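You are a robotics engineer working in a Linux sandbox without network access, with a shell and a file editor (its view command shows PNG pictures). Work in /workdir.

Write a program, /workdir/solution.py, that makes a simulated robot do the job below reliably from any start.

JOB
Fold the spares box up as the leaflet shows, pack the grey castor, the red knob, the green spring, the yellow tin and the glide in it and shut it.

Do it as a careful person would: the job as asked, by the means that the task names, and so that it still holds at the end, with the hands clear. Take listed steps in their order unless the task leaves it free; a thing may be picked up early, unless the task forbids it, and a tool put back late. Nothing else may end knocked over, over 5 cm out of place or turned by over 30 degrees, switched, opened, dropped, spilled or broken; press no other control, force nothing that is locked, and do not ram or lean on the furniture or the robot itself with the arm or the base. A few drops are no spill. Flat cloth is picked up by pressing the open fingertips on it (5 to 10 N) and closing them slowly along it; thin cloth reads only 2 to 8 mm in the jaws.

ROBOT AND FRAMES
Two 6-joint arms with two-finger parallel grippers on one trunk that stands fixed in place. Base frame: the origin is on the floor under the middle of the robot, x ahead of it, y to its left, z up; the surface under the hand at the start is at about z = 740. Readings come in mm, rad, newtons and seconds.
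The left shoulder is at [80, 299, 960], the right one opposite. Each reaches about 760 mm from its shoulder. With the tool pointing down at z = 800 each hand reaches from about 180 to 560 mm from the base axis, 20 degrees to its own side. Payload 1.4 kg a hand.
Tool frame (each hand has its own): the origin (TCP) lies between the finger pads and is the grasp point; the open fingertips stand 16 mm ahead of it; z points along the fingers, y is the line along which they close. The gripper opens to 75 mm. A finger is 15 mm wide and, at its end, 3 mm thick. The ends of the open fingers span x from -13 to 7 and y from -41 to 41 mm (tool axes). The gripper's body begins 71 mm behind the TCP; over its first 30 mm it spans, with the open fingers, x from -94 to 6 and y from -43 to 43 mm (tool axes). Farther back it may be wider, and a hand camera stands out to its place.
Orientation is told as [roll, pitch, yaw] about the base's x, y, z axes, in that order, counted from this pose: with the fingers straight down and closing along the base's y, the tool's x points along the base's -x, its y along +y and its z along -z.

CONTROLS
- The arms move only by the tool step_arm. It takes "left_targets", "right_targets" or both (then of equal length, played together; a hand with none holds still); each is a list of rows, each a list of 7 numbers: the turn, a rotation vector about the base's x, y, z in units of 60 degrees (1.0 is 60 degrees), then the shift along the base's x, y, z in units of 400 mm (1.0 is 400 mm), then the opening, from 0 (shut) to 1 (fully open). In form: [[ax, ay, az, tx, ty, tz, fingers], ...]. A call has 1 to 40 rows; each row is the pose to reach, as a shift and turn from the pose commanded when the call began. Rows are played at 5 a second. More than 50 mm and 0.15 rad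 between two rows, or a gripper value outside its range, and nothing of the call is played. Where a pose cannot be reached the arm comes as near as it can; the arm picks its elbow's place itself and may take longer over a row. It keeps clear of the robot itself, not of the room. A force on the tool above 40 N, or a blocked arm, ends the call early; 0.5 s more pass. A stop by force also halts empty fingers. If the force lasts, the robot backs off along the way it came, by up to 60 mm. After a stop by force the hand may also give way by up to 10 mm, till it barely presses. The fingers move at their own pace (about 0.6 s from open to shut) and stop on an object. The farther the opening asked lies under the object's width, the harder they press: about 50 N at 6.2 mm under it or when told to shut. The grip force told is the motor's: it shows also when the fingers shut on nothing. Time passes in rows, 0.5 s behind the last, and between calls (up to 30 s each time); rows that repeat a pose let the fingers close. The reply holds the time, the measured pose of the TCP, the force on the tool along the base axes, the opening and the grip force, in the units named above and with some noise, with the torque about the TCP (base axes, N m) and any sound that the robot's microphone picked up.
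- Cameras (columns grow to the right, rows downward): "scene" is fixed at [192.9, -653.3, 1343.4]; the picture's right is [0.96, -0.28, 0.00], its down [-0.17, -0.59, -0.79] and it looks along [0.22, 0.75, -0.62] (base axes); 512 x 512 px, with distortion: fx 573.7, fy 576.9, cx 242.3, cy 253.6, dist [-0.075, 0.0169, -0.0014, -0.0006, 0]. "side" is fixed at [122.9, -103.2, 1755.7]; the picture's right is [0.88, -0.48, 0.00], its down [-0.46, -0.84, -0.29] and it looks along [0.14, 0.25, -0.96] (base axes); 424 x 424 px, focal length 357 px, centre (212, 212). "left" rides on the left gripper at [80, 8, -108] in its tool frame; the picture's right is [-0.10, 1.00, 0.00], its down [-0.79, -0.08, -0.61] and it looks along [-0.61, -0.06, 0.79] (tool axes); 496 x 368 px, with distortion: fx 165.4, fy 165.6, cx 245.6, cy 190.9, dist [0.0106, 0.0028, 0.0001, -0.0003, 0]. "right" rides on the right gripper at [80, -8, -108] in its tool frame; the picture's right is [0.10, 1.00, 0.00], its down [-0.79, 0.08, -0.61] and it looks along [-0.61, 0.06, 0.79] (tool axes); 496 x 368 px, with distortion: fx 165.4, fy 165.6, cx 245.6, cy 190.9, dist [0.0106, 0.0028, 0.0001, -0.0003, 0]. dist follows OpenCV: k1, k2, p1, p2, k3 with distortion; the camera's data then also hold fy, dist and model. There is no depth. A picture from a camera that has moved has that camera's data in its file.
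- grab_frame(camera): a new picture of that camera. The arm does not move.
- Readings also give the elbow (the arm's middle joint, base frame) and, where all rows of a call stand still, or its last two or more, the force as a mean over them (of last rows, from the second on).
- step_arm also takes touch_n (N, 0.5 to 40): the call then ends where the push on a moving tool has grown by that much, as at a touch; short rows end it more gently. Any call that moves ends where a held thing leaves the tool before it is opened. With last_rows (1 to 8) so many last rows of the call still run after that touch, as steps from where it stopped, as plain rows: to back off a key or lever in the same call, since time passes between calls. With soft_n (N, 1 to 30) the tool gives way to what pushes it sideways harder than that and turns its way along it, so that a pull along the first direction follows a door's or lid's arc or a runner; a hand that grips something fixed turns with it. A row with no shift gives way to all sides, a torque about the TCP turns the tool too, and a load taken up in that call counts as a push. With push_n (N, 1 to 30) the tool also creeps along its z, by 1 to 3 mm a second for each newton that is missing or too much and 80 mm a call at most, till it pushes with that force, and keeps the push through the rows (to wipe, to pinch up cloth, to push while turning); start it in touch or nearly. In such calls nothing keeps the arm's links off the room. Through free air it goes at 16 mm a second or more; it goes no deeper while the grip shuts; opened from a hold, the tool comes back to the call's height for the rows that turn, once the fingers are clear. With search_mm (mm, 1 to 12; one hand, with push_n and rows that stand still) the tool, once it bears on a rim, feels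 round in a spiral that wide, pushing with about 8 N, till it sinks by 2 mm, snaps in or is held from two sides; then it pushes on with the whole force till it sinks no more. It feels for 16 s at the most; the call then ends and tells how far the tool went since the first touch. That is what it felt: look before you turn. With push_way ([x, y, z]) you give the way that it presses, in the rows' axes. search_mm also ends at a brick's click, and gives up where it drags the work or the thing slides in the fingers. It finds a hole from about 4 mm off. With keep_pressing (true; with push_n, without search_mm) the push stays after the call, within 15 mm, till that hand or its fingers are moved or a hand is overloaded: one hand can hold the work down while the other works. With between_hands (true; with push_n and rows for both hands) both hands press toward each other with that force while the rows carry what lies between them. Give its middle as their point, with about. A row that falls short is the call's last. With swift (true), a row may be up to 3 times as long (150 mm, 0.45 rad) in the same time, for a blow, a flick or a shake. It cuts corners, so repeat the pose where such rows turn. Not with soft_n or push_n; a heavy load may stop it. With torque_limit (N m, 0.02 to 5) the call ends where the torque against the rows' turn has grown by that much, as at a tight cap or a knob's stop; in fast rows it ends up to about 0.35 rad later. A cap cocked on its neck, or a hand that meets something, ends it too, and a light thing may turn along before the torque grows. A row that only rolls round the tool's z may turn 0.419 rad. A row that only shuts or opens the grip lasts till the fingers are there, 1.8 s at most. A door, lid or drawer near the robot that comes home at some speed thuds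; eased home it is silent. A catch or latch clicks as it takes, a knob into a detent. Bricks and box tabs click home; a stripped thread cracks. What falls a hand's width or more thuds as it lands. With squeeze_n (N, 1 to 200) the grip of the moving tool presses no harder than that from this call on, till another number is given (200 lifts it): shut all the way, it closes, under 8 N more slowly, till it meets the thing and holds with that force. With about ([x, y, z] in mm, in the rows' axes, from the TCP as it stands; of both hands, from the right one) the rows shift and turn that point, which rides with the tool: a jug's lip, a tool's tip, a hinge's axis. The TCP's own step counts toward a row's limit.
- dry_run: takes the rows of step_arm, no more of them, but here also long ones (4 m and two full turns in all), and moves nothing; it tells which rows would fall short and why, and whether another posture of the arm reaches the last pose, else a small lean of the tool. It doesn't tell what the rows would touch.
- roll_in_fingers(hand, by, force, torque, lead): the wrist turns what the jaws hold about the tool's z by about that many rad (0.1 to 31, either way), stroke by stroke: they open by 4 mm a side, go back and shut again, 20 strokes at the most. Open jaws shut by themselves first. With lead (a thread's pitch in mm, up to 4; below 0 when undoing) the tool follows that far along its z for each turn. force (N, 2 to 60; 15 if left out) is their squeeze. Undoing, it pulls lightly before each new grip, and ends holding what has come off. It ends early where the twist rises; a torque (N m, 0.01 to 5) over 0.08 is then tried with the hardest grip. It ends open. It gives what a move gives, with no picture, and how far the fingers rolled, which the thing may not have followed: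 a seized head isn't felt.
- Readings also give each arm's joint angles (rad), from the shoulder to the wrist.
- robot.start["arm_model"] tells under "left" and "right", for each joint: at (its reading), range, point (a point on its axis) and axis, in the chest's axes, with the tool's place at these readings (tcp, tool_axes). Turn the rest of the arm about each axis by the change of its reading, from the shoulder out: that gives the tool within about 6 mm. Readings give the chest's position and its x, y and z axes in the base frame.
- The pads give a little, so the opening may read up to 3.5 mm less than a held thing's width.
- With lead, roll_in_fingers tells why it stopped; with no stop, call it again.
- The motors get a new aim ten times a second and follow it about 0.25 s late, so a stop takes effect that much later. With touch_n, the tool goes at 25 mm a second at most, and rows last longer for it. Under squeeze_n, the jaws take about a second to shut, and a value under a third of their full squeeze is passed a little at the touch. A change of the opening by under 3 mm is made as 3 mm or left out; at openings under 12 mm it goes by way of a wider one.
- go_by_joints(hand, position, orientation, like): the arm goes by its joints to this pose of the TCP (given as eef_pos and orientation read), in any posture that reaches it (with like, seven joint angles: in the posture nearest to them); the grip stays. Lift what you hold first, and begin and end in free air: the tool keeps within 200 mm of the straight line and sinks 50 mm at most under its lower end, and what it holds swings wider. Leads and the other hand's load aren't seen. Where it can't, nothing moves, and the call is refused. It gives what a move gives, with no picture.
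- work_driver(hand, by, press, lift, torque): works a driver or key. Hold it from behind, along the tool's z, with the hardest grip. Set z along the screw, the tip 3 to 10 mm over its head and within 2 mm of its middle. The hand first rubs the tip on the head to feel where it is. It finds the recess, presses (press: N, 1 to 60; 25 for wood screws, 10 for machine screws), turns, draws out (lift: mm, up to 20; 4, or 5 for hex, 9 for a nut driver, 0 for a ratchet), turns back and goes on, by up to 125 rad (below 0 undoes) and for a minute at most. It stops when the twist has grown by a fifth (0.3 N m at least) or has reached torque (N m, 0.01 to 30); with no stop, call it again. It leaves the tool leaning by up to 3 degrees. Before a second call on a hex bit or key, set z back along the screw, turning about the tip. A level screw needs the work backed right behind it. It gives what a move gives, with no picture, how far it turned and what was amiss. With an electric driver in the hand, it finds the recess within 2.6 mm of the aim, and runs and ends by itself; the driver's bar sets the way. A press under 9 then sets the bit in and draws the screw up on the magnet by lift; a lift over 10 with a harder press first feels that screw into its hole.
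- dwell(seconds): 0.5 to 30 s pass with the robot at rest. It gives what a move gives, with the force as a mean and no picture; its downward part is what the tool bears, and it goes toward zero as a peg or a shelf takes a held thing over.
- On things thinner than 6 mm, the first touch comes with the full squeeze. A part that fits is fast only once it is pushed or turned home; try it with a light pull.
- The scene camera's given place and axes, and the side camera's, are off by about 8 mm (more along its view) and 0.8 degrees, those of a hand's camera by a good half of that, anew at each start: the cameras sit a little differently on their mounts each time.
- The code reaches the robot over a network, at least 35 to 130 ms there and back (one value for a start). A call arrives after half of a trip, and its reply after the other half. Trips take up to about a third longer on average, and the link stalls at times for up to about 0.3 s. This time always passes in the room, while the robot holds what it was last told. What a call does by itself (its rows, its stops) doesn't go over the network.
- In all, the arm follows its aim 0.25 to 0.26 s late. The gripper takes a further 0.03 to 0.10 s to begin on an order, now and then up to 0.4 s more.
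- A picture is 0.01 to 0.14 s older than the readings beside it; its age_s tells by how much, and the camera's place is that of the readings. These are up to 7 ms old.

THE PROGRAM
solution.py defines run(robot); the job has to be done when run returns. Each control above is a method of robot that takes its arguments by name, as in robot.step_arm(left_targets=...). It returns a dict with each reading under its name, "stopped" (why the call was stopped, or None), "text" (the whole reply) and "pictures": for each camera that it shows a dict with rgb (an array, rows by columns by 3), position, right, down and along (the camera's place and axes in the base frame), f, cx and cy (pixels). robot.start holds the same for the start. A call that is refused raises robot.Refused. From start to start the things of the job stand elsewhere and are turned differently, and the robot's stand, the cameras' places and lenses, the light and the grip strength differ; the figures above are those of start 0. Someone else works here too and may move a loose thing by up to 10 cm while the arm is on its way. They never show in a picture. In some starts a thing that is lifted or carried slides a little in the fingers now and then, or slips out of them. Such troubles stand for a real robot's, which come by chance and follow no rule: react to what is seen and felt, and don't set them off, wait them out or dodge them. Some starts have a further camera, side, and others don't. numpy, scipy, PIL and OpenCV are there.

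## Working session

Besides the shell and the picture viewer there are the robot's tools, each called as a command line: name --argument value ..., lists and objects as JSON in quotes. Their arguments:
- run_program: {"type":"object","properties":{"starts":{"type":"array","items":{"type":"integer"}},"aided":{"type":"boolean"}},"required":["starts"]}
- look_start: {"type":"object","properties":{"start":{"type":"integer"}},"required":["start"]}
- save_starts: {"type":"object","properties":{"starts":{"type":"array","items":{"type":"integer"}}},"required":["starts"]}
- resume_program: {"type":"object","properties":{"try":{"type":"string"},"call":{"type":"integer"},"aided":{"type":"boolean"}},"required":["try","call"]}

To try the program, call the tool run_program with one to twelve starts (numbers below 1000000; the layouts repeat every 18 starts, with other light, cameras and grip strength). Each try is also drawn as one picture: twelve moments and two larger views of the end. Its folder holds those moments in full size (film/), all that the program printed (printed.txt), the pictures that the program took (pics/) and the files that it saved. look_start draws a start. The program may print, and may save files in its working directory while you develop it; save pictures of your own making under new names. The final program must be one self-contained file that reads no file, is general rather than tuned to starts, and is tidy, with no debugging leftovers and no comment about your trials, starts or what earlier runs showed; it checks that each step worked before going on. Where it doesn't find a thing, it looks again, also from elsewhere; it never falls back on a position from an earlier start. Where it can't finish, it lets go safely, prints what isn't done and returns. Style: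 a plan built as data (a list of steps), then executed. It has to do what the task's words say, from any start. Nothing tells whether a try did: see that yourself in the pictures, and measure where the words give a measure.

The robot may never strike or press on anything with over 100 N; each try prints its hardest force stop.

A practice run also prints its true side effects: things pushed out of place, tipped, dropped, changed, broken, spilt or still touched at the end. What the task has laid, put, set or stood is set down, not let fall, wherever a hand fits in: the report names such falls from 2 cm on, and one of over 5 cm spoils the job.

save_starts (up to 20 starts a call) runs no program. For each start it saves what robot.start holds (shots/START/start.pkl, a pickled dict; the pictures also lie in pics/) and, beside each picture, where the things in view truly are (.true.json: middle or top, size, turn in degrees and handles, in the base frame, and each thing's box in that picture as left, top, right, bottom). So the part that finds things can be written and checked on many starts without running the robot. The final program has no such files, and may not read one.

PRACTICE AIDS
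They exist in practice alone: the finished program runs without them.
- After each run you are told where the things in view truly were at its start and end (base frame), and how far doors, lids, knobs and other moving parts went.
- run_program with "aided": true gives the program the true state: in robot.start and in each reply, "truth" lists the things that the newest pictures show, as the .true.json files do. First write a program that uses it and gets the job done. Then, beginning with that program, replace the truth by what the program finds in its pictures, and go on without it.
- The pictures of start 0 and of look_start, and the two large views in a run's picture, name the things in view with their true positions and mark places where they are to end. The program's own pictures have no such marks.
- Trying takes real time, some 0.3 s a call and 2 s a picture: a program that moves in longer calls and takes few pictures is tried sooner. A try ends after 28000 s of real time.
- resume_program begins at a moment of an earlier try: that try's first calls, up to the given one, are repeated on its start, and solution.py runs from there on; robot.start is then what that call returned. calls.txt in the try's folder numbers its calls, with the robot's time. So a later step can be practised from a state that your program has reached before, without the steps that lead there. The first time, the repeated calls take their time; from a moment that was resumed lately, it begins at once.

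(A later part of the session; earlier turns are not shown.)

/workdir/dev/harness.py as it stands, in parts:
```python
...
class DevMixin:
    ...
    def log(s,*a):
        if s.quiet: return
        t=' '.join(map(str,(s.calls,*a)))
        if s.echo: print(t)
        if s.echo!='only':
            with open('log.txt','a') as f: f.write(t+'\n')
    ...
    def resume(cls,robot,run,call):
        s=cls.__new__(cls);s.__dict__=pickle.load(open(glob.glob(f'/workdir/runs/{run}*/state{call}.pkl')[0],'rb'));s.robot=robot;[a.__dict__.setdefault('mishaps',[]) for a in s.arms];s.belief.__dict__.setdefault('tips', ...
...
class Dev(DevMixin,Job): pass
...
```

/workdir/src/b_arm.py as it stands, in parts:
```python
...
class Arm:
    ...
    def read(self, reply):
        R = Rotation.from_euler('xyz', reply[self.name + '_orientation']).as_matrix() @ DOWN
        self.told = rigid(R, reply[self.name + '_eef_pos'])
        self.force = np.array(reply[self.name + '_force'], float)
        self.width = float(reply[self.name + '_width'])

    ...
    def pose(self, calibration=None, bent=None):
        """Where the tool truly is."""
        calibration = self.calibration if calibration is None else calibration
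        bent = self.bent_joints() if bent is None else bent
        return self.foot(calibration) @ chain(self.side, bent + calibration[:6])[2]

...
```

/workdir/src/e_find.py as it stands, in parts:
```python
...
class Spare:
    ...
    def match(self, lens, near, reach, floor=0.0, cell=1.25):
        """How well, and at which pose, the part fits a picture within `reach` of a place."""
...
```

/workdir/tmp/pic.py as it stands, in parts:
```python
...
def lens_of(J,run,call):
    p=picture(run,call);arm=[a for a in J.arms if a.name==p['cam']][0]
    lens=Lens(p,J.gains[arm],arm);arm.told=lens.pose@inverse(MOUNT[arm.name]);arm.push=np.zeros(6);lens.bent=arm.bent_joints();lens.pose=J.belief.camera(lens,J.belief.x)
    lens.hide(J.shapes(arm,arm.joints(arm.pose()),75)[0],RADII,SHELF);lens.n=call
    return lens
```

```bash
cd /workdir; for d in runs/074_*; do echo "## $d"; grep -E "TROUBLE|CRASH|FAILED|!!|settle|END" $d/log.txt | grep -v "heard: click" | cut -c1-210; done
```

```text
## runs/074_start100
763 END t=1488 real=3659 cpu=148 394 -33 0.0 back=88 front=90 inner=89 Lbe=90 Lwing=90 Lside=90 lid=95 flap=85 top=90
## runs/074_start102
766 END t=1485 real=3423 cpu=130 399 -31 7.0 back=88 front=90 inner=89 Lbe=90 Lwing=91 Lside=90 lid=95 flap=85 top=90
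## runs/074_start104
604   settle right [-2  5  0] 0.009
821 END t=1632 real=3884 cpu=141 397 36 -178.0 back=88 front=90 inner=89 lid=95 flap=85 Rbe=90 Rwing=89 Rside=90 top=90
## runs/074_start105
39   settle right [-2 -2 -4] 0.008
55   settle right [0 3 5] 0.007
368   settle right [-2 -1 -7] 0.015
384   settle right [0 2 6] 0.010
395   settle left [ 2 -2  4] 0.018
409   settle right [ 5 -3 -1] 0.009
452   settle left [-4  2 -4] 0.012
469   settle right [-5  4  2] 0.013
543   settle right [-1 -6 -7] 0.029
550   settle right [1 7 6] 0.023
564   settle right [ 3 -5  1] 0.014
593   settle right [-4  4 -3] 0.005
605   settle right [ 3 -5  3] 0.007
632   settle left [6 2 5] 0.011
645   settle left [-4 -1 -4] 0.015
752   settle right [ 1  4 -3] 0.005
765   settle right [-4 -2  2] 0.013
788 END t=1524 real=3542 cpu=145 393 -29 -7.0 back=88 front=90 inner=89 Lfe=90 Lwing=90 Lside=90 lid=95 flap=85 Rwing=89 Rside=90 top=90
## runs/074_start106
592   settle left [-1  3 -5] 0.008
594   settle left [0 0 5] 0.005
596 !! stopped in row 1 (left hand): the held thing left the tool; the commanded pose is now the  ('left', array([0, 0, 1]), [-0.3, 0.57, 0.0, 1.96, 0.25, 1.6, 0.06])
711   settle left [-2  2 -4] 0.015
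737 END t=1447 real=3383 cpu=127 402 -29 7.0 back=88 front=90 inner=90 Lbe=90 Lwing=91 Lside=90 lid=95 flap=85 top=90
## runs/074_start107
100 !! stopped in row 6 (right hand): the force on the tool passed its limit at 40 N (the reading ('right', array([ 0, -1,  2]), [0.29, 0.33, 0.0, 2.49, 0.33, 1.55, 1.54])
100 TROUBLE a move was cut short: stopped in row 6 (right hand): the force on the  ['stand_up:52', 'crack:70', 'play:78']
155 !! None ['left hand out of reach, approached as far as the arm can: row 2 (row 2: the arm would meet the other arm; short by 6.0 mm and 0.017 rad)']
156 !! None ['left hand out of reach, approached as far as the arm can: row 1 (row 1: the arm would meet the other arm; short by 5.0 mm and 0.017 rad)']
176   settle right [-1 -2 -5] 0.008
310 !! stopped in row 4 (right hand): the held thing left the tool; the commanded pose is now the ('left', array([0, 0, 0]), [0.38, 0.78, 0.0, 1.87, 0.26, 1.06, 1.24]) ('right', array([ 3,  1, -1]), [0.51, 0.94
337   settle left [-4  1 -6] 0.030
358   settle right [0 4 3] 0.024
385   settle right [ 1 -4 -3] 0.019
396 !! stopped in row 3 (left hand): the held thing left the tool; the commanded pose is now the  ('left', array([0, 0, 0]), [-0.22, 0.58, 0.0, 1.92, 0.58, 1.69, 1.18])
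763 END t=1476 real=3456 cpu=163 400 -27 8.0 back=88 front=90 inner=89 Lbe=90 Lfe=90 Lwing=90 Lside=90 lid=95 flap=85 top=90
## runs/074_start91
103   settle right [ -3  -3 -12] 0.027
105   settle right [ 4  5 12] 0.030
237   settle left [-2  3 -4] 0.015
319   settle left [ 1 -3  4] 0.013
397 !! stopped in row 3 (left hand): the held thing left the tool; the commanded pose is now the  ('left', array([1, 0, 0]), [-0.04, 0.68, 0.0, 1.75, 0.7, 1.68, 1.37])
797 END t=1526 real=3757 cpu=148 395 -73 0.0 back=88 front=90 inner=90 Lbe=90 Lwing=92 Lside=90 lid=95 flap=85 Rwing=89 Rside=90 top=89
## runs/074_start92
251 !! stopped in row 1 (left hand): the held thing left the tool; the commanded pose is now the  ('left', array([0, 0, 1]), [-0.04, 0.78, 0.0, 1.56, 0.76, 1.6, -0.05])
339 !! stopped in row 5 (left hand): the force on the tool passed its limit at 40 N (the readings ('left', array([ 2, -1,  0]), [0.24, 0.34, 0.0, 2.48, 0.34, 1.61, 1.8])
339 TROUBLE a move was cut short: stopped in row 5 (left hand): the force on the t ['stand_up:52', 'crack:70', 'play:78']
348   settle left [-6  0 -3] 0.025
636 !! stopped in row 1 (left hand): the held thing left the tool; the commanded pose is now the  ('left', array([4, 2, 0]), [-0.28, 0.81, 0.0, 1.53, 0.5, 1.63, 0.05])
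741 !! None ['left hand out of reach, approached as far as the arm can: row 2 (row 2: the arm would meet the other arm; short by 10.0 mm and 0.14 rad)']
743 !! None ['left hand out of reach, approached as far as the arm can: row 1 (row 1: the arm would meet the other arm; short by 8.0 mm and 0.105 rad)']
745 !! None ['left hand out of reach, approached as far as the arm can: row 1 (row 1: the arm would meet the other arm; short by 9.0 mm and 0.105 rad)']
747 !! None ['left hand out of reach, approached as far as the arm can: row 1 (row 1: the arm would meet the other arm; short by 9.0 mm and 0.07 rad)']
748 !! None ['left hand out of reach, approached as far as the arm can: row 1 (row 1: the arm would meet the other arm; short by 27.0 mm and 0.035 rad)']
753   settle left [ 2 -1  2] 0.031
779 END t=1478 real=3511 cpu=152 0 0 None back=88 front=90 inner=90 Lbe=90 Lwing=90 Lside=90 lid=95 flap=85 Rwing=88 Rside=90 top=90
## runs/074_start93
806 END t=1611 real=3866 cpu=149 0 0 None back=88 front=90 inner=89 Lbe=90 Lwing=92 Lside=90 lid=95 flap=85 top=90
## runs/074_start95
30 !! stopped in row 11 (right hand): the force on the tool passed its limit at 40 N (the readin ('right', array([ 1, -1,  2]), [0.91, 0.84, 0.0, 1.68, 0.39, 2.36, -0.3])
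30 TROUBLE a move was cut short: stopped in row 11 (right hand): the force on the ['stand_up:52', 'crack:76', 'play:78']
42   settle right [-11   4  -7] 0.065
102   settle right [ 1 -2 -6] 0.015
106   settle right [2 2 4] 0.010
404 !! stopped in row 4 (left hand): the force on the tool passed its limit at 40 N (the readings ('left', array([-1,  0,  2]), [0.38, 0.37, 0.0, 2.43, 0.37, 1.58, 1.98])
404 TROUBLE a move was cut short: stopped in row 4 (left hand): the force on the t ['stand_up:52', 'crack:70', 'play:78']
416   settle left [-5  3 -4] 0.020
422 !! stopped in row 5 (left hand): the force on the tool passed its limit at 40 N (the readings ('left', array([1, 0, 1]), [0.65, 0.5, 0.0, 2.2, 0.49, 1.61, -0.93])
422 TROUBLE a move was cut short: stopped in row 5 (left hand): the force on the t ['stand_up:52', 'crack:70', 'play:78']
439   settle left [-1  1 -2] 0.020
507   settle left [ 3 -5  1] 0.010
668 !! stopped in row 1 (left hand): the held thing left the tool; the commanded pose is now the  ('left', array([0, 0, 0]), [-0.14, 0.22, 0.0, 2.49, 0.49, 1.24, -1.51])
808 END t=1546 real=3545 cpu=126 0 0 None front=90 inner=90 Lbe=90 Lwing=89 Lside=90 lid=95 flap=85 Rwing=90 Rside=90 top=89
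## runs/074_start96
742 END t=1539 real=3483 cpu=144 398 -17 6.0 back=88 front=90 inner=90 Lbe=90 Lwing=90 Lside=90 lid=95 flap=85 top=89
## runs/074_start99
144   settle left [-2  2 -4] 0.013
164   settle left [ 1 -4  5] 0.022
857 END t=1736 real=3895 cpu=157 400 -28 6.0 back=88 front=90 inner=89 Lbe=90 Lfe=90 Lwing=90 Lside=90 lid=95 flap=85 top=90
```

View /workdir/runs/074_start95/film.png

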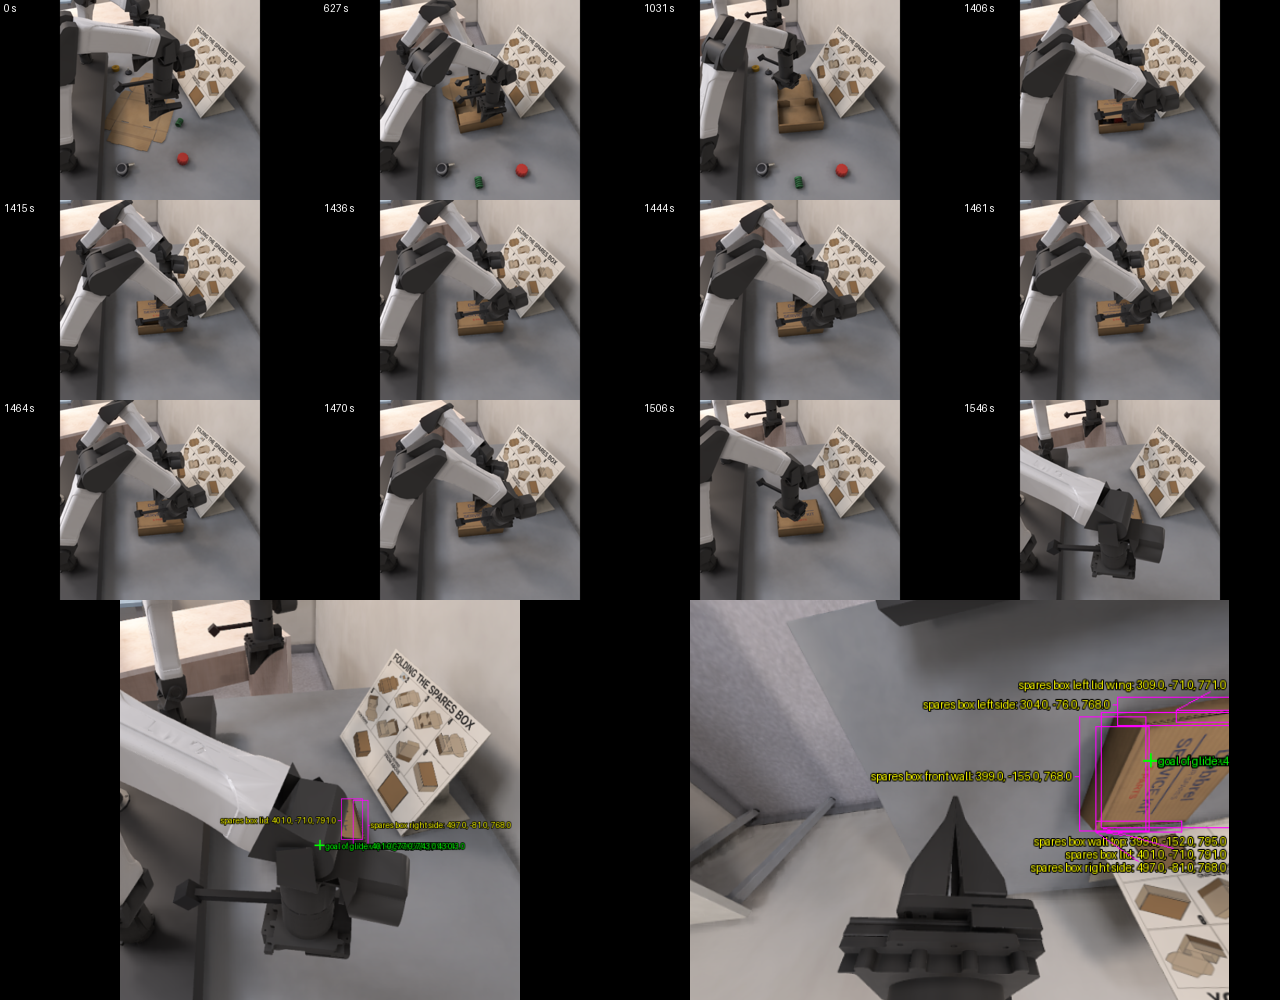

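```bash
cd /workdir; grep -E "^10[0-7] " runs/074_start91/log.txt | cut -c1-200; echo; for d in runs/074_* runs/072_*; do awk -v d=${d##*start} '/choose cracking/{c=$5" "$6" "$7" "$8" "$9" "$10} / touch /{t=$0} / gripped /{print d, c, "|", t, "|", $0; t=""} /crack:7[0-9]/{print d, c, "|", t, "| STOP"; t=""}' $d/log.txt; done | sed 's/  */ /g; s/\[ /[/g' | cut -c1-210 > tmp/cr.txt; wc -l tmp/cr.txt; grep STOP tmp/cr.txt; echo; grep -v STOP tmp/cr.txt | head -50
```

```text
101 *dragged [98 -1 35] plan [98  0 34] w2.0 [0 0 0] F [ 5  0 -1] 405 -100 14.0 Rbe=-35 Rfe=-35 Rside=88
103   settle right [ -3  -3 -12] 0.027
103   fit True [103] 0.92 d [ 1.2 -2.6  0.2]
103 room 7 343,-32,24:5.6 385,-15,7:6.0* 385,-55,7:5.8* 385,-55,14:3.9 405,-95,14:2.8* 406,-98,14:2.8 75s
103 pick left side 343,-32,24:5.6 385,-15,7:6.0* 385,-55,7:5.8* 385,25,7:5.8* 76s
103 choose cracking 0.44 right [ 0. -1.  0. 37.] None 0.6s
105   settle right [ 4  5 12] 0.030
105   fit True [105] 0.93 d [0.2 0.3 0. ]
106 touch [-82   1   5] plan [-80   0   3] w74.6 [ 0  0 -8] F [  2   2 -17] 
107 gripped [-83   2   4] plan [-80   0   3] w66.4 [  4   0 -19] F [  8   3 -27] 

171 tmp/cr.txt
107 right [30.6 -1. 0. 47. ] | 99 touch [-81 -31 6] plan [-80 -31 3] w74.5 [0 0 -8] F [-1 3 -18] | STOP
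92 left [-217. 1. 0. 47.] None | 338 touch [-69 220 5] plan [-67 217 3] w74.4 [0 0 -8] F [2 -3 -17] | STOP
95 right [0. -1. 0. 47.] | | STOP
95 left [-217. 1. 0. 47.] None | 403 touch [-69 218 5] plan [-67 217 3] w74.9 [0 0 -8] F [1 -1 -15] | STOP
95 left [-217. -1. 0. 37.] None | 421 touch [-68 218 5] plan [-67 217 3] w74.9 [0 0 -8] F [-2 1 -13] | STOP
72 left [-217. 1. 0. 37.] None | 400 touch [-69 217 5] plan [-67 217 3] w74.8 [0 0 -8] F [-1 -2 -14] | STOP
76 left [-217. 1. 0. 47.] None | 369 touch [-70 219 4] plan [-67 217 3] w74.8 [0 0 -8] F [0 0 -15] | STOP
84 left [-217. 1. 0. 47.] None | | STOP
84 left [217. 1. 0. 47.] None | | STOP
84 left [217. -1. 0. 47.] None | | STOP

100 right [0. -1. 0. 47.] | 40 touch [80 0 4] plan [80 0 3] w74.8 [0 0 -8] F [1 1 -10] | 41 gripped [82 1 4] plan [80 0 3] w69.4 [-4 0 -19] F [-5 -1 -20] 
100 right [0. 1. 0. 37.] | 134 touch [-80 0 5] plan [-80 0 3] w74.9 [0 0 -8] F [0 0 -14] | 135 gripped [-82 -1 4] plan [-80 0 3] w66.5 [4 0 -19] F [6 -1 -21] 
100 right [-12. -1. 0. 47.] None | 214 touch [-13 -120 5] plan [-12 -119 3] w74.8 [0 0 -8] F [1 0 -12] | 215 gripped [-13 -121 5] plan [-12 -119 3] w67.1 [0 4 -19] F [-1 5 -21] 
100 left [217. 1. 0. 47.] None | 359 touch [67 217 5] plan [67 217 3] w74.8 [0 0 -8] F [0 1 -11] | 360 gripped [68 218 5] plan [67 217 3] w68.0 [-4 0 -19] F [-6 1 -20] 
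100 left [-217. 1. 0. 47.] None | 415 touch [-68 218 4] plan [-67 217 3] w74.6 [0 0 -8] F [1 -1 -16] | 416 gripped [-69 218 4] plan [-67 217 3] w67.3 [4 0 -19] F [6 0 -22] 
100 left [31.7 1. 0. 47. ] | 466 touch [-33 246 5] plan [-32 247 3] w74.9 [0 0 -8] F [1 1 -11] | 467 gripped [-33 248 5] plan [-32 247 3] w71.5 [0 -4 -19] F [0 -3 -22] 
102 right [0. 1. 0. 37.] | 28 touch [-81 0 6] plan [-80 0 3] w74.8 [0 0 -8] F [-1 0 -13] | 29 gripped [-82 0 5] plan [-80 0 3] w67.4 [4 0 -19] F [6 0 -20] 
102 right [-61.3 -1. 0. 47. ] | 105 touch [81 -63 4] plan [80 -61 3] w74.8 [0 0 -8] F [6 2 -10] | 106 gripped [82 -62 5] plan [80 -61 3] w67.6 [-4 0 -19] F [-6 -2 -21] 
102 right [-12. -1. 0. 47.] None | 163 touch [-13 -119 6] plan [-12 -119 3] w74.8 [0 0 -8] F [1 0 -12] | 164 gripped [-13 -121 5] plan [-12 -119 3] w69.0 [0 4 -19] F [0 5 -21] 
102 right [-12. -1. 0. 47.] None | 177 touch [-13 -119 5] plan [-12 -119 3] w74.4 [0 0 -8] F [-2 -1 -13] | 178 gripped [-13 -121 5] plan [-12 -119 3] w68.2 [0 4 -19] F [-3 4 -20] 
102 left [-217. 1. 0. 47.] None | 334 touch [-68 218 4] plan [-67 217 3] w74.8 [0 0 -8] F [-2 -2 -12] | 335 gripped [-67 218 3] plan [-67 217 3] w66.6 [4 0 -19] F [6 -1 -20] 
102 left [217. 1. 0. 47.] None | 409 touch [67 216 5] plan [67 217 3] w74.8 [0 0 -8] F [2 1 -10] | 410 gripped [69 215 4] plan [67 217 3] w67.6 [-4 0 -19] F [-6 2 -20] 
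102 left [31.7 1. 0. 47. ] | 467 touch [-33 247 3] plan [-32 247 3] w74.8 [0 0 -8] F [2 -1 -12] | 468 gripped [-34 249 4] plan [-32 247 3] w69.6 [0 -4 -19] F [-1 -4 -20] 
104 left [0. 1. 0. 47.] | 28 touch [-82 -1 5] plan [-80 0 3] w74.8 [0 0 -8] F [1 -3 -10] | 29 gripped [-83 0 5] plan [-80 0 3] w66.0 [4 0 -19] F [5 -1 -21] 
104 left [0. -1. 0. 37.] | 123 touch [80 1 5] plan [80 0 3] w75.0 [0 0 -8] F [1 -2 -10] | 124 gripped [82 1 4] plan [80 0 3] w67.4 [-4 0 -19] F [-6 -1 -19] 
104 left [0. -1. 0. 37.] | 137 touch [80 0 5] plan [80 0 3] w74.5 [0 0 -8] F [2 -2 -12] | 138 gripped [83 0 4] plan [80 0 3] w66.0 [-4 0 -19] F [-3 -2 -19] 
104 left [12. 1. 0. 47.] None | 195 touch [12 -121 4] plan [12 -119 3] w75.0 [0 0 -8] F [-2 0 -10] | 196 gripped [12 -121 4] plan [12 -119 3] w67.9 [0 4 -19] F [1 5 -22] 
104 left [12. 1. 0. 47.] None | 209 touch [12 -118 4] plan [12 -119 3] w74.3 [0 0 -8] F [0 -1 -10] | 210 gripped [12 -120 4] plan [12 -119 3] w69.2 [0 4 -19] F [0 4 -21] 
104 right [-217. -1. 0. 47.] None | 377 touch [-66 217 5] plan [-67 217 3] w74.8 [0 0 -8] F [-2 1 -10] | 378 gripped [-70 217 4] plan [-67 217 3] w66.9 [4 0 -19] F [5 0 -18] 
104 right [217. -1. 0. 47.] None | 457 touch [69 217 4] plan [67 217 3] w74.8 [0 0 -8] F [0 -1 -16] | 458 gripped [69 216 4] plan [67 217 3] w65.8 [-4 0 -19] F [-5 -2 -22] 
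104 right [217. -1. 0. 47.] None | 471 touch [68 217 5] plan [67 217 3] w74.5 [0 0 -8] F [2 0 -11] | 472 gripped [68 217 4] plan [67 217 3] w65.5 [-4 0 -19] F [-5 0 -20] 
104 right [-31.7 -1. 0. 47. ] | 522 touch [32 246 5] plan [32 247 3] w75.0 [0 0 -8] F [1 1 -11] | 523 gripped [33 248 4] plan [32 247 3] w70.2 [0 -4 -19] F [2 -4 -21] 
105 left [61.3 -1. -8. 47. ] | 63 touch [79 59 3] plan [80 61 3] w74.8 [0 0 -8] F [1 0 -9] | 64 gripped [83 57 2] plan [80 61 3] w67.2 [-4 0 -19] F [0 -1 -19] 
105 right [0. 1. 0. 27.] | 149 touch [-80 1 5] plan [-80 0 3] w74.8 [0 0 -8] F [-1 -2 -12] | 150 gripped [-83 1 4] plan [-80 0 3] w68.3 [4 0 -19] F [5 0 -21] 
105 right [0. 1. 0. 27.] | 163 touch [-81 1 5] plan [-80 0 3] w75.0 [0 0 -8] F [1 2 -12] | 164 gripped [-83 1 4] plan [-80 0 3] w66.4 [4 0 -19] F [7 0 -20] 
105 right [-24. -1. 0. 47.] None | 218 touch [-22 -118 4] plan [-24 -119 3] w75.0 [0 0 -8] F [-1 -1 -10] | 219 gripped [-22 -118 3] plan [-24 -119 3] w68.9 [0 4 -19] F [1 4 -19] 
105 left [-217. 1. 0. 47.] None | 376 touch [-68 217 4] plan [-67 217 3] w74.8 [0 0 -8] F [-1 -1 -16] | 377 gripped [-69 218 3] plan [-67 217 3] w68.0 [4 0 -19] F [7 -1 -22] 
105 left [217. 1. 0. 47.] None | 390 touch [67 216 2] plan [67 217 3] w74.5 [0 0 -8] F [1 0 -9] | 391 gripped [70 215 1] plan [67 217 3] w68.3 [-4 0 -19] F [-5 2 -19] 
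105 left [31.7 1. 0. 47. ] | 504 touch [-31 248 4] plan [-32 247 3] w75.0 [0 0 -8] F [2 1 -10] | 505 gripped [-31 249 2] plan [-32 247 3] w69.2 [0 -4 -19] F [-1 -3 -18] 
106 right [0. 1. 0. 27.] | 28 touch [-81 1 6] plan [-80 0 3] w74.9 [0 0 -8] F [0 3 -11] | 29 gripped [-82 1 6] plan [-80 0 3] w67.1 [4 0 -19] F [5 -2 -22] 
106 right [-61.3 -1. 8. 47. ] | 121 touch [80 -61 5] plan [80 -61 3] w74.5 [0 0 -8] F [3 2 -11] | 122 gripped [81 -60 7] plan [80 -61 3] w68.6 [-4 0 -19] F [-1 1 -22] 
106 right [0. -1. 16. 47.] | 178 touch [0 -120 6] plan [0 -119 3] w74.9 [0 0 -8] F [1 -1 -14] | 179 gripped [-1 -122 6] plan [0 -119 3] w67.9 [0 4 -19] F [3 6 -27] 
106 left [-217. 1. 0. 37.] None | 335 touch [-68 216 4] plan [-67 217 3] w74.9 [0 0 -8] F [-1 -2 -13] | 336 gripped [-69 216 4] plan [-67 217 3] w67.9 [4 0 -19] F [7 -1 -23] 
106 left [217. 1. 0. 47.] None | 395 touch [67 216 5] plan [67 217 3] w74.9 [0 0 -8] F [1 0 -10] | 396 gripped [70 216 5] plan [67 217 3] w66.3 [-4 0 -19] F [-3 -1 -20] 
106 left [31.7 1. 0. 47. ] | 451 touch [-33 247 4] plan [-32 247 3] w74.5 [0 0 -8] F [1 1 -12] | 452 gripped [-34 249 4] plan [-32 247 3] w69.4 [0 -4 -19] F [1 -4 -21] 
107 right [0. 1. 0. 47.] | 40 touch [80 1 6] plan [80 0 3] w74.9 [0 0 -8] F [-1 0 -12] | 41 gripped [83 3 7] plan [80 0 3] w64.1 [-4 0 -19] F [0 1 -21] 
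107 right [0. -1. 0. 47.] | 117 touch [-82 -3 6] plan [-80 0 3] w74.9 [0 0 -8] F [0 4 -20] | 118 gripped [-83 -2 5] plan [-80 0 3] w65.9 [4 0 -19] F [5 1 -28] 
107 right [-12. -1. 0. 47.] None | 177 touch [-12 -120 5] plan [-12 -119 3] w74.9 [0 0 -8] F [-1 0 -10] | 178 gripped [-12 -121 6] plan [-12 -119 3] w68.8 [0 4 -19] F [-1 5 -20] 
107 left [-217. 1. 0. 47.] None | 342 touch [-67 222 4] plan [-67 217 3] w74.9 [0 0 -8] F [1 -3 -19] | 343 gripped [-66 222 3] plan [-67 217 3] w68.0 [4 0 -19] F [8 -2 -25] 
107 left [217. 1. 0. 47.] None | 418 touch [68 216 4] plan [67 217 3] w74.5 [0 0 -8] F [6 -3 -11] | 419 gripped [69 216 3] plan [67 217 3] w69.1 [-4 0 -19] F [-6 1 -20] 
107 left [31.7 1. 0. 47. ] | 479 touch [-33 247 4] plan [-32 247 3] w74.9 [0 0 -8] F [1 0 -12] | 480 gripped [-33 249 3] plan [-32 247 3] w69.1 [0 -4 -19] F [-1 -6 -22] 
91 right [0. 1. 0. 47.] | 28 touch [81 1 6] plan [80 0 3] w74.8 [0 0 -8] F [9 2 -10] | 29 gripped [81 1 7] plan [80 0 3] w63.8 [-4 0 -19] F [-2 2 -22] 
91 right [0. -1. 0. 37.] | 106 touch [-82 1 5] plan [-80 0 3] w74.6 [0 0 -8] F [2 2 -17] | 107 gripped [-83 2 4] plan [-80 0 3] w66.4 [4 0 -19] F [8 3 -27] 
91 right [-12. -1. 0. 47.] None | 166 touch [-13 -122 5] plan [-12 -119 3] w74.8 [0 0 -8] F [2 -1 -11] | 167 gripped [-13 -122 6] plan [-12 -119 3] w66.2 [0 4 -19] F [0 3 -23] 
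91 left [217. 1. 0. 47.] None | 334 touch [67 216 5] plan [67 217 3] w74.8 [0 0 -8] F [2 0 -11] | 335 gripped [68 216 5] plan [67 217 3] w69.2 [-4 0 -19] F [-4 2 -21] 
91 left [-217. -1. 0. 47.] None | 419 touch [-68 218 5] plan [-67 217 3] w74.6 [0 0 -8] F [1 0 -12] | 420 gripped [-69 219 5] plan [-67 217 3] w65.6 [4 0 -19] F [7 2 -20] 
91 left [31.7 1. 0. 47. ] | 472 touch [-34 246 5] plan [-32 247 3] w74.8 [0 0 -8] F [1 -1 -13] | 473 gripped [-34 249 5] plan [-32 247 3] w69.0 [0 -4 -19] F [-1 -4 -23] 
92 right [0. -1. 0. 47.] | 40 touch [80 1 5] plan [80 0 3] w74.8 [0 0 -8] F [3 2 -10] | 41 gripped [80 1 6] plan [80 0 3] w70.0 [-4 0 -19] F [-6 -3 -21] 
92 right [0. 1. 0. 37.] | 104 touch [-81 -1 6] plan [-80 0 3] w74.4 [0 0 -8] F [1 0 -14] | 105 gripped [-82 -1 6] plan [-80 0 3] w66.2 [4 0 -19] F [6 -2 -24] 
92 right [-12. -1. 0. 47.] None | 162 touch [-13 -120 5] plan [-12 -119 3] w74.8 [0 0 -8] F [-2 -1 -12] | 163 gripped [-13 -121 5] plan [-12 -119 3] w69.4 [0 4 -19] F [-3 5 -23] 
```

```bash
cd /workdir; for d in runs/06[3-9]_* runs/07[0-4]_*; do [ -f $d/log.txt ] && awk -v d=${d##*/} '/plan_carry/{n=$3" "$4; k++} /  load /{l=l" "$3} /^[0-9]+ down /{l=""; c++} /not in the fingers|left the tool.*|does not get down/{ if ($0 ~ /TROUBLE/) print d, "carry", c, n, "|", l, "|", substr($0,1,110)} END{print d, "total", c}' $d/log.txt; done > tmp/slips.txt; grep -v total tmp/slips.txt; awk '/total/{s+=$3} END{print s}' tmp/slips.txt
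```

```text
072_start79 carry 3 grey castor |  0.4 | 548 TROUBLE the grey castor is not in the fingers ['put_in:132', 'pack:413', 'carry:344', 'bear:366', 'check_l
072_start84 carry 2 grey castor |  0.0 | 647 TROUBLE the grey castor is not in the fingers ['put_in:132', 'pack:413', 'carry:344', 'bear:366', 'check_l
322
```

```bash
cd /workdir; for d in runs/072_* runs/074_*; do awk -v d=${d##*start} '/plan_carry/{n=$3" "$4} /  load /{l=l" "$3} /^[0-9]+ down /{l=""} /\*set/{print n, d, l}' $d/log.txt; done | sort | awk '{k=$1; a[k]=a[k] " | " $3":"$4","$5","$6","$7} END{for(k in a) print k, a[k] "\n"}' | cut -c1-1900; grep -h "  sight" runs/072_*/log.txt runs/074_*/log.txt | awk '{for(i=4;i<=5;i++) if ($i+0>14) print}' | cut -c1-150
```

```text
red  | 100:41.4,41.4,41.4,41.4 | 102:41.2,41.2,41.2,41.2 | 104:41.2,41.2,41.2,41.2 | 104:42.1,42.1,42.1,42.1 | 105:41.7,41.7,41.7,41.7 | 105:42.0,42.0,42.0,42.0 | 106:41.7,41.7,41.7,41.7 | 107:42.1,42.1,42.1,42.1 | 72:41.2,41.2,41.2,41.2 | 72:41.2,41.2,41.2,41.2 | 74:41.7,41.7,41.7,41.7 | 76:41.2,41.2,41.2,41.2 | 76:41.2,41.2,41.2,41.2 | 77:41.5,41.5,41.5,41.5 | 77:42.2,42.2,42.2,42.2 | 78:41.1,41.1,41.1,41.1 | 79:41.8,41.8,41.8,41.8 | 80:42.0,42.0,42.0,42.0 | 83:41.6,41.6,41.6,41.6 | 83:42.2,42.2,42.2,42.2 | 84:41.2,41.2,41.2,41.2 | 85:41.8,41.8,41.8,41.8 | 85:42.2,42.2,42.2,42.2 | 86:41.1,41.1,41.1,41.1 | 86:41.3,41.3,41.3,41.3 | 91:41.2,41.2,41.2,41.2 | 92:42.2,42.2,42.2,42.2 | 93:42.2,42.2,42.2,42.2 | 95:41.4,41.4,41.4,41.4 | 95:42.2,42.2,42.2,42.2 | 96:41.0,41.0,41.0,41.0 | 99:41.2,41.2,41.2,41.2

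grey  | 100:44.9,44.9,44.9,44.9 | 100:44.9,44.9,44.9,44.9 | 102:41.6,41.6,41.6,41.6 | 104:44.9,44.9,44.9,44.9 | 104:44.9,44.9,44.9,44.9 | 105:44.8,44.8,44.8,44.8 | 105:45.1,45.1,45.1,45.1 | 106:44.9,44.9,44.9,44.9 | 107:41.8,41.8,41.8,41.8 | 72:44.8,44.8,44.8,44.8 | 72:44.8,44.8,44.8,44.8 | 74:44.9,44.9,44.9,44.9 | 74:44.9,44.9,44.9,44.9 | 76:44.7,44.7,44.7,44.7 | 77:44.5,44.5,44.5,44.5 | 77:44.7,44.7,44.7,44.7 | 78:44.9,44.9,44.9,44.9 | 79:44.8,44.8,44.8,44.8 | 80:45.1,45.1,45.1,45.1 | 83:44.9,44.9,44.9,44.9 | 83:44.9,44.9,44.9,44.9 | 84:44.7,44.7,44.7,44.7 | 85:45.0,45.0,45.0,45.0 | 86:44.7,44.7,44.7,44.7 | 86:45.0,45.0,45.0,45.0 | 91:44.8,44.8,44.8,44.8 | 91:45.2,45.2,45.0,45.0 | 92:44.8,44.8,44.8,44.8 | 92:44.8,44.8,44.8,44.8 | 93:44.7,44.7,44.7,44.7 | 93:44.9,44.9,44.9,44.9 | 95:44.8,44.8,44.8,44.8 | 95:44.8,44.8,44.8,44.8 | 96:44.8,44.8,44.8,44.8 | 99:44.7,44.7,44.7,44.7 | 99:44.7,44.7,44.7,44.7

yellow  | 100:45.8,45.8,45.8,45.8 | 100:45.9,45.9,45.9,45.9 | 102:45.8,45.8,45.8,45.8 | 102:45.8,45.8,45.8,45.8 | 104:45.8,45.8,45.8,45.8 | 104:46.0,46.0,46.0,46.0 | 105:45.9,45.9,45.9,45.9 | 106:45.6,45.6,45.6,45.6 | 106:46.0,46.0,46.0,46.0 | 107:45.7,45.7,45.7,45.7 | 107:45.7,45.7,45.7,45.7 | 72:45.6,45.6,45.6,45.6 | 74:45.8,45.8,45.8,45.8 | 76:45.8,45.8,45.8,45.8 | 78:45.8,45.8,45.8,45.8 | 78:46.0,46.0,46.0,46.0 | 79:45.6,45.6,45.6,45.6 | 79:46.0,46.0,46.0,46.0 | 80:45.6,45.6,45.6,45.6 | 83:45.9,45.9,45.9,45.9 | 84:45.8,45.8,45.8,45.8 | 85:45.8,45.8,45.8,45.8 | 85:45.8,45.8,45.8,45.8 | 86:45.8,45.8,45.8,45.8 | 86:46.0,46.0,46.0,46.0 | 91:45.6,45.6,45.6,45.6 | 92:46.0,46.0,46.0,46.0 | 93:46.0,46.0,46.0,46.0 | 93:46.0,46.0,46.0,46.0 | 95:46.0,46.0,46.0,46.0 | 95:46.0,46.0,46.0,46.0 | 96:45.9,45.9,45.9,45.9 | 96:46.1,46.1,46.1,46.1 | 99:45.8,45.8,45.8,45.8 | 99:45.8,45.8,45.8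,45.8 | 99:45.8,45.8,45.8,45.8

glide  | 100:9.8,9.8,9.8,9.8 | 100:9.8,9.8,9.8,9.8 | 102:10.0,10.0,10.0,10.0 | 102:10.0,10.0,10.0,10.0 | 104:9.9,9.9,9.9,9.9 | 104:9.9,9.9,9.9,9.9 | 105:9.8,9.8,9.8,9.8 | 106:9.8,9.8,9.8,9.8 | 106:9.8,9.8,9.8,9.8 | 107:10.1,10.1,10.1,10.1 | 107:10.1,10.1,10.1,10.1 | 72:10.0,10.0,10.0,10.0 | 74:10.0,10.0,10.0,10.0 | 76:9.9,9.9,9.9,9.9 | 77:9.9,9.9,9.9,9.9 | 78:9.8,9.8,9.8,9.8 | 78:9.8,9.8,9.8,9.8 | 79:9.9,9.9,9.9,9.9 | 79:9.9,9.9,9.9,9.9 | 80:9.8,9.8,9.8,9.8 | 80:9.8,9.8,9.8,9.8 | 83:9.9,9.9,9.6,9.6 | 83:9.9,9.9,9.9,9.9 | 84:10.1,10.1,10.1,10.1 | 84:9.9,9.9,9.9,9.9 | 85:10.0,10.0,10.0,10.0 | 86:9.9,9.9,9.9,9.9 | 86:9.9,9.9,9.9,9.9 | 91:9.8,9.8,9.8,9.8 | 91:9.8,9.8,9.8,9.8 | 92:10.0,10.0,10.0,10.0 | 92:10.0,9.6,9.6,9.6 | 93:9.9,9.9,9.9,9.9 | 95:10.3,10.3,10.3,10.3 | 96:9.7,9.7,9.7,9.7 | 96:9.9,9.9,10.1,10.1 | 99:9.9,9.9,9.9,9.9 | 99:9.9,9.9,9.9,9.9

green  | 100:27.4,27.4,27.4,27.4 | 102:27.4,27.4,27.4,27.4 | 102:27.4,27.4,27.4,27.4 | 104:27.4,27.4,27.4,27.4 | 105:27.4,27.4,27.4,27.4 | 106:27.7,27.7,27.7,27.7 | 107:27.4,27.4,27.4,27.4 | 72:27.2,27.2,27.2,27.2 | 72:27.2,27.2,27.2,27.2 | 74:27.4,27.4,27.4,27.4 | 74:27.4,27.4,27.4,27.4 | 76:27.5,27.5,27.5,27.5 | 77:27.4,27.4,27.4,27.4 | 77:27.5,27.4,27.4,27.4 | 78:27.4,27.4,27.4,27.4 | 78:27.4,27.4,27.4,27.4 | 79:27.4,27.4,27.4,27.4 | 80:27.4,27.4,26.9,26.9 | 83:27.4,27.4,27.4,27.4 | 84:27.3,27.3,27.3,27.3 | 84:27.3,27.3,27.3,27.3 | 85:27.4,27.4,27.4,27.4 | 85:27.4,27.4,27.4,27.4 | 86:27.3,27.3,27.3,27.3 | 91:27.4,27.4,27.4,27.4 | 91:27.4,27.4,27.4,27.4 | 91:27.6,27.6,27.6,27.6 | 92:27.4,27.4,27.4,27.4 | 92:27.4,27.4,27.4,27.4 | 93:27.3,27.3,27.3,27.3 | 93:27.3,27.3,27.3,27.3 | 95:27.4,27.4,27.4,27.4 | 95:27.4,27.4,27.4,27.4 | 96:27.4,27.4,27.4,27.4 | 96:27.4,27.4,27.4,27.4 | 99:27.3,27.3,27.3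,27.3 | 99:27.3,27.3,27.3,27.3 | 99:27.3,27.3,27.3,27.3

97   sight red knob 35.2 [ 317 -322]/0 true [ 315 -322  756]/134 tilt 0
92   sight red knob 20.2 [ 520 -349]/0 true [ 520 -349  756]/93 tilt 0
129   sight yellow tin 21.0 [369 397]/0 true [365 396 751]/175 tilt 0
364   sight yellow tin 32.7 [266 399]/0 true [262 395 751]/-42 tilt 0
378   sight glide 17.5 [508 398]/0 true [503 397 760]/112 tilt 0
401   sight glide 15.7 [434 405]/0 true [430 404 760]/71 tilt 0
100   sight red knob 19.2 [ 499 -323]/0 true [ 496 -324  756]/125 tilt 0
116   sight glide 49.6 [237 540]/0 true [233 540 760]/-87 tilt 0
97   sight glide 33.2 [564 331]/0 true [562 331 760]/164 tilt 0
120   sight red knob 32.7 [ 542 -334]/0 true [ 542 -335  756]/261 tilt 0
423   sight yellow tin 17.5 [384 409]/0 true [384 410 751]/184 tilt 0
99   sight yellow tin 33.2 [558 325]/0 true [556 325 751]/151 tilt 0
464   sight red knob 17.0 [ 396 -436]/0 true [ 396 -436  756]/-58 tilt 0
107   sight yellow tin 31.4 [256 367]/0 true [252 365 751]/201 tilt 0
93   sight glide 32.7 [559 352]/0 true [558 352 760]/164 tilt 0
396   sight yellow tin 31.4 [360 413]/0 true [359 413 751]/18 tilt 0
96   sight yellow tin 33.9 [557 326]/0 true [556 325 751]/151 tilt 0
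444   sight red knob 33.9 [ 395 -456]/0 true [ 394 -458  756]/257 tilt 0
95   sight yellow tin 32.7 [320 404]/0 true [316 402 751]/156 tilt 0
109   sight glide 17.5 [440 424]/0 true [435 421 760]/178 tilt 0
272   sight yellow tin 32.7 [256 392]/0 true [251 388 751]/-65 tilt 0
405   sight glide 33.2 [418 410]/0 true [414 408 760]/82 tilt 0
406   sight glide 15.7 [375 419]/0 true [370 414 760]/-90 tilt 0
260   sight glide 33.9 [500 438]/0 true [497 436 760]/34 tilt 0
99   sight yellow tin 31.4 [236 365]/0 true [235 365 751]/203 tilt 0
102   sight red knob 18.5 [ 519 -344]/0 true [ 519 -345  756]/115 tilt 0
648   sight yellow tin 35.2 [397 360]/0 true [394 359 751]/38 tilt 0
119   sight yellow tin 18.5 [510 394]/0 true [505 394 751]/156 tilt 0
130   sight yellow tin 33.9 [239 344]/0 true [236 342 751]/-31 tilt 0
699   sight yellow tin 32.7 [400 349]/0 true [398 347 751]/-1 tilt 0
```

```bash
cd /workdir; cat tmp/pic.py; ls runs/074_start100 | head -30; ls runs/074_start100/pics | tail -30; awk '/===== 8/,/END/' runs/074_start100/log.txt | cut -c1-160 | head -90
```

```text
import sys;sys.path.insert(0,'/workdir/dev')
from harness import *
import json
from PIL import Image
def picture(run,call):
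    d=glob.glob(f'/workdir/runs/{run}*')[0]
    grabs=[int(l.split()[0]) for l in open(d+'/calls.txt') if 'grab_frame' in l]
    fs=sorted(glob.glob(d+'/pics/*.png'),key=lambda f:int(os.path.basename(f).split('_')[0]));fs=[f for f in fs if not os.path.basename(f).startswith('000')]
    assert len(fs)==len(grabs),(len(fs),len(grabs))
    f=fs[grabs.index(call)];p=json.load(open(f[:-3]+'json'));p['rgb']=np.array(Image.open(f))[...,:3];p['cam']=f.split('_')[-1][:-4];return p
def state(run,call):
    d=glob.glob(f'/workdir/runs/{run}*')[0]
    ns=sorted(int(os.path.basename(f)[5:-4]) for f in glob.glob(d+'/state*.pkl'));n=max([k for k in ns if k<=call and k>0] or [ns[1]])
    J=Dev.resume(None,run,n);J.echo='only';return J
def lens_of(J,run,call):
    p=picture(run,call);arm=[a for a in J.arms if a.name==p['cam']][0]
    lens=Lens(p,J.gains[arm],arm);arm.told=lens.pose@inverse(MOUNT[arm.name]);arm.push=np.zeros(6);lens.bent=arm.bent_joints();lens.pose=J.belief.camera(lens,J.belief.x)
    lens.hide(J.shapes(arm,arm.joints(arm.pose()),75)[0],RADII,SHELF);lens.n=call
    return lens
calls.txt
film
film.png
log.txt
pics
printed.txt
s095.jpg
s097.jpg
s107.jpg
s110.jpg
s112.jpg
s122.jpg
s553.jpg
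s555.jpg
s565.jpg
s567.jpg
s569.jpg
s580.jpg
s582.jpg
s593.jpg
s595.jpg
s607.jpg
s609.jpg
s620.jpg
s622.jpg
solution.py
state0.pkl
state211.pkl
state224.pkl
state313.pkl
765_scene.json
765_scene.png
767_scene.json
767_scene.png
769_scene.json
769_scene.png
773_left.json
773_left.png
776_right.json
776_right.png
777_scene.json
777_scene.png
778_side.json
778_side.png
780_right.json
780_right.png
782_right.json
782_right.png
783_scene.json
783_scene.png
786_right.json
786_right.png
789_left.json
789_left.png
790_scene.json
790_scene.png
791_side.json
791_side.png
799_scene.json
799_scene.png
550 ===== 8 pack the grey castor t=1151 real=2624
550 aside grey castor
550 plan_carry grey castor right [  0. -10.] 48 0.3s
553   fit True [553] 0.93 d [0.1 0.2 0. ]
553   score 0.83
553   sight grey castor 5.3 [ 228 -401]/0 true [ 227 -402  760]/5 tilt 90
555   fit True [555] 0.90 d [ 0.  0. -0.]
555   score 0.83
555   sight grey castor 4.7 [ 228 -402]/10 true [ 227 -402  760]/5 tilt 90
556 down [-176 -390    9] plan [-175 -390    9] w74.8 [0 0 0] F [ 0  0 -1] 
557   load 44.9
558   load 44.9
558 choose setting 0.65 right [  0. -10.   8.] None 0.0s
559   load 44.9
560   fit True [560] 0.97 d [-0.1 -0.  -0. ]
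561   load 44.9
563 *set [ -64 -342    8] plan [ -62 -342    9] w44.9 [ 0  0 -2] F [-1  0 -2] 401 -16 0.0 front=90 inner=89 Lwing=90 Lside=90 lid=8 flap=58 Rwing=91 top=90
565   fit True [565] 0.96 d [-0. -0. -0.]
565   score 0.88
565   sight grey castor 4.5 [ 340 -351]/40 true [ 339 -352  760]/40 tilt 90
565 plan_carry grey castor right [0. 5.] 33 0.3s
567   fit True [567] 0.84 d [0.1 0.  0. ]
567   score 0.89
567   sight grey castor 1.2 [ 341 -351]/40 true [ 339 -352  760]/40 tilt 90
569   fit True [569] 0.88 d [0.1 0.  0. ]
569   score 0.89
569   sight grey castor 0.0 [ 341 -351]/40 true [ 339 -352  760]/40 tilt 90
570 down [ -61 -338    8] plan [ -60 -338    9] w74.9 [0 0 0] F [-1  0 -1] 
571   load 44.9
572   load 44.9
572 choose setting 0.34 right [0. 5. 1.] None 0.0s
573   load 44.9
574   fit True [574] 0.82 d [ 0.2 -0.1  0. ]
575   load 44.9
577 *set [-37  19  10] plan [-33  22  12] w44.9 [ 0  0 -2] F [ 1  2 -3] 401 -16 0.0 back=40 front=90 inner=89 Lbe=88 Lside=90 Rbe=88 Rside=90 top=90
578 ===== 9 pack the red knob t=1201 real=2776
578 plan_carry red knob right [20.  5.] 33 0.1s
580   fit True [580] 0.96 d [0. 0. 0.]
580   score 0.68
580   sight red knob 1.2 [ 483 -357]/0 true [ 483 -357  756]/100 tilt 0
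582   fit True [582] 0.97 d [ 0.1 -0.   0. ]
582   score 0.64
582   sight red knob 0.0 [ 483 -357]/0 true [ 483 -357  756]/100 tilt 0
583 down [  81 -344    8] plan [  82 -343    7] w74.9 [0 0 0] F [ 0  0 -1] 
584   load 41.4
585   load 41.4
585 choose setting 0.94 right [0. 5. 8.] None 0.0s
586   load 41.4
587   fit True [587] 0.90 d [ 0.1 -0.4 -0. ]
588   load 41.4
590 *set [ -3 -29   9] plan [  0 -28  10] w41.4 [ 0  0 -2] F [-2 -1 -3] 401 -16 0.0 back=40 front=90 inner=89 Lbe=88 Lside=90 Rbe=88 Rside=90 top=90
591 ===== 10 pack the green spring t=1227 real=2843
591 plan_carry green spring right [ 0. 20.] 9 0.1s
593   fit True [593] 0.93 d [0.1 0.1 0. ]
593   score 0.80
593   sight green spring 1.8 [ 422 -428]/30 true [ 420 -428  753]/33 tilt 90
595   fit True [595] 0.89 d [0.1 0.1 0. ]
595   score 0.78
595   sight green spring 0.0 [ 422 -428]/30 true [ 420 -428  753]/33 tilt 90
596 down [  23 -413    5] plan [  23 -413    4] w63.0 [0 0 0] F [ 0  1 -2] 
597   load 27.4
598   load 27.4
598 choose setting 1.18 right [ 0. 20.  0.] None 0.0s
599   load 27.4
600   fit True [600] 0.90 d [ 0.1 -0.  -0. ]
601   load 27.4
603 *set [ 52 -31   6] plan [ 57 -28   7] w27.4 [ 0  0 -2] F [-1  0 -4] 401 -16 0.0 back=40 front=90 inner=89 Lbe=88 Lside=90 Rbe=88 Rwing=91 Rside=90 top=90
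604 ===== 11 pack the yellow tin t=1252 real=2898
604 plan_carry yellow tin left [80.  5.] 31 0.1s
607   fit True [607] 0.80 d [0. 0. 0.]
607   score 0.79
607   sight yellow tin 2.5 [256 369]/0 true [252 365 751]/201 tilt 0
609   fit True [609] 0.80 d [0. 0. 0.]
609   score 0.79
609   sight yellow tin 0.0 [256 369]/0 true [252 365 751]/201 tilt 0
610 down [-154  382    2] plan [-150  382    3] w75.0 [0 0 0] F [ 0  0 -1] 
611   load 45.8
612   load 45.8
612 choose setting 1.25 left [0. 5. 6.] None 0.0s
613   load 45.8
614   fit True [614] 0.79 d [-0.1  0.1  0. ]
615   load 45.8
617 *set [33 36  5] plan [37 34  6] w45.8 [ 0  0 -2] F [ 1  0 -4] 401 -16 0.0 back=40 inner=89 Lbe=88 Lside=90 lid=8 Rbe=88 Rside=90 top=90
618 ===== 12 pack the glide t=1282 real=2985
618 plan_carry glide left [20. 20.] 56 0.1s
620   fit True [620] 0.80 d [0. 0. 0.]
620   score 0.76
620   sight glide 1.2 [479 408]/0 true [473 405 760]/1 tilt 0
622   fit True [622] 0.80 d [0. 0. 0.]
622   score 0.74
```

```bash
cd /workdir/tmp; export OMP_NUM_THREADS=1 OPENBLAS_NUM_THREADS=1; cat > k1.py <<'E'
from pic import *
import re
tiles=[]
for d in sorted(glob.glob('/workdir/runs/074_*')):
    run=d.split('/')[-1];L=open(d+'/log.txt').read().split('\n')
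    marks={int(l.split()[2]):int(l.split()[0]) for l in L if '=====' in l}
    fits=[int(m.group(1)) for l in L if (m:=re.match(r'\d+   fit \w+ \[(\d+)\]',l))]
    J=Dev.resume(None,run,marks[13]);names=J.packed
    pics=[(4,max(f for f in fits if f<marks[13])),(5,min(f for f in fits if f>marks[13]))]
    for k,c in pics:
        lens=lens_of(J,run,c);out=[]
        for j,n in enumerate(names):
            sp=J.spares[n];s,p=sp.match(lens,sp.pose[:2,3],15,FLOOR)
            out.append('%s%.2f/%2.0f'%('' if j<k else 'X',s,gap(p,sp.pose)[0] if p is not None else -1))
        print(run,c,*out)
        if len(tiles)<12: tiles.append(np.clip(lens.image[:260,60:440,::-1],0,255).astype('u1'))
cv2.imwrite('m.jpg',np.vstack([np.hstack(tiles[i:i+4]) for i in (0,4,8)]))
E
python3 k1.py
```

```text
074_start100 627 0.38/ 3 0.51/ 2 0.61/ 4 0.31/ 6 X0.08/21
074_start100 634 0.27/ 4 0.63/ 6 0.62/ 3 0.60/ 4 0.33/ 2
074_start102 630 0.22/ 4 0.12/21 0.30/ 1 0.53/ 4 X0.10/17
074_start102 637 0.43/ 7 0.61/ 4 0.59/ 4 0.36/ 3 0.37/ 5
074_start104 686 0.34/ 6 0.07/21 0.22/ 7 0.18/ 5 X0.13/12
074_start104 692 0.28/ 6 0.56/ 1 0.58/ 0 0.51/ 6 0.36/ 4
074_start105 652 0.40/ 5 0.08/21 0.26/10 0.13/15 X0.04/21
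074_start105 659 0.45/ 3 0.55/ 4 0.55/ 1 0.59/ 4 0.50/ 3
074_start106 601 0.29/ 2 0.47/ 5 0.54/ 0 0.15/ 4 X0.12/21
074_start106 608 0.34/ 5 0.54/ 5 0.58/ 4 0.52/ 2 0.40/ 9
074_start107 627 0.51/ 6 0.03/15 0.26/14 0.13/17 X0.04/15
074_start107 634 0.31/ 8 0.57/ 7 0.63/ 5 0.53/ 4 0.31/ 2
074_start91 660 0.47/ 1 0.10/16 0.29/12 0.08/21 X0.10/15
074_start91 667 0.32/ 4 0.61/ 6 0.57/12 0.53/ 2 0.31/ 2
074_start92 640 0.31/17 0.48/10 0.59/15 0.33/13 X0.10/21
074_start92 647 0.13/15 0.57/10 0.58/16 0.48/13 0.39/10
074_start93 670 0.43/ 1 0.14/21 0.25/ 7 0.10/21 X0.13/11
074_start93 677 0.30/ 5 0.60/ 1 0.61/ 3 0.58/ 5 0.35/ 2
074_start95 672 0.34/ 5 0.51/ 4 0.56/ 3 0.52/ 6 X0.09/21
074_start95 679 0.31/ 8 0.60/ 4 0.58/ 3 0.54/ 1 0.35/ 0
074_start96 664 0.39/ 3 0.59/ 7 0.66/ 5 0.41/ 2 X0.04/21
074_start96 671 0.34/ 8 0.62/ 4 0.60/ 4 0.58/ 4 0.35/ 2
074_start99 721 0.36/ 3 0.46/ 2 0.63/ 5 0.34/ 4 X0.11/21
074_start99 728 0.31/ 4 0.63/ 6 0.63/ 6 0.56/ 5 0.35/ 3
```

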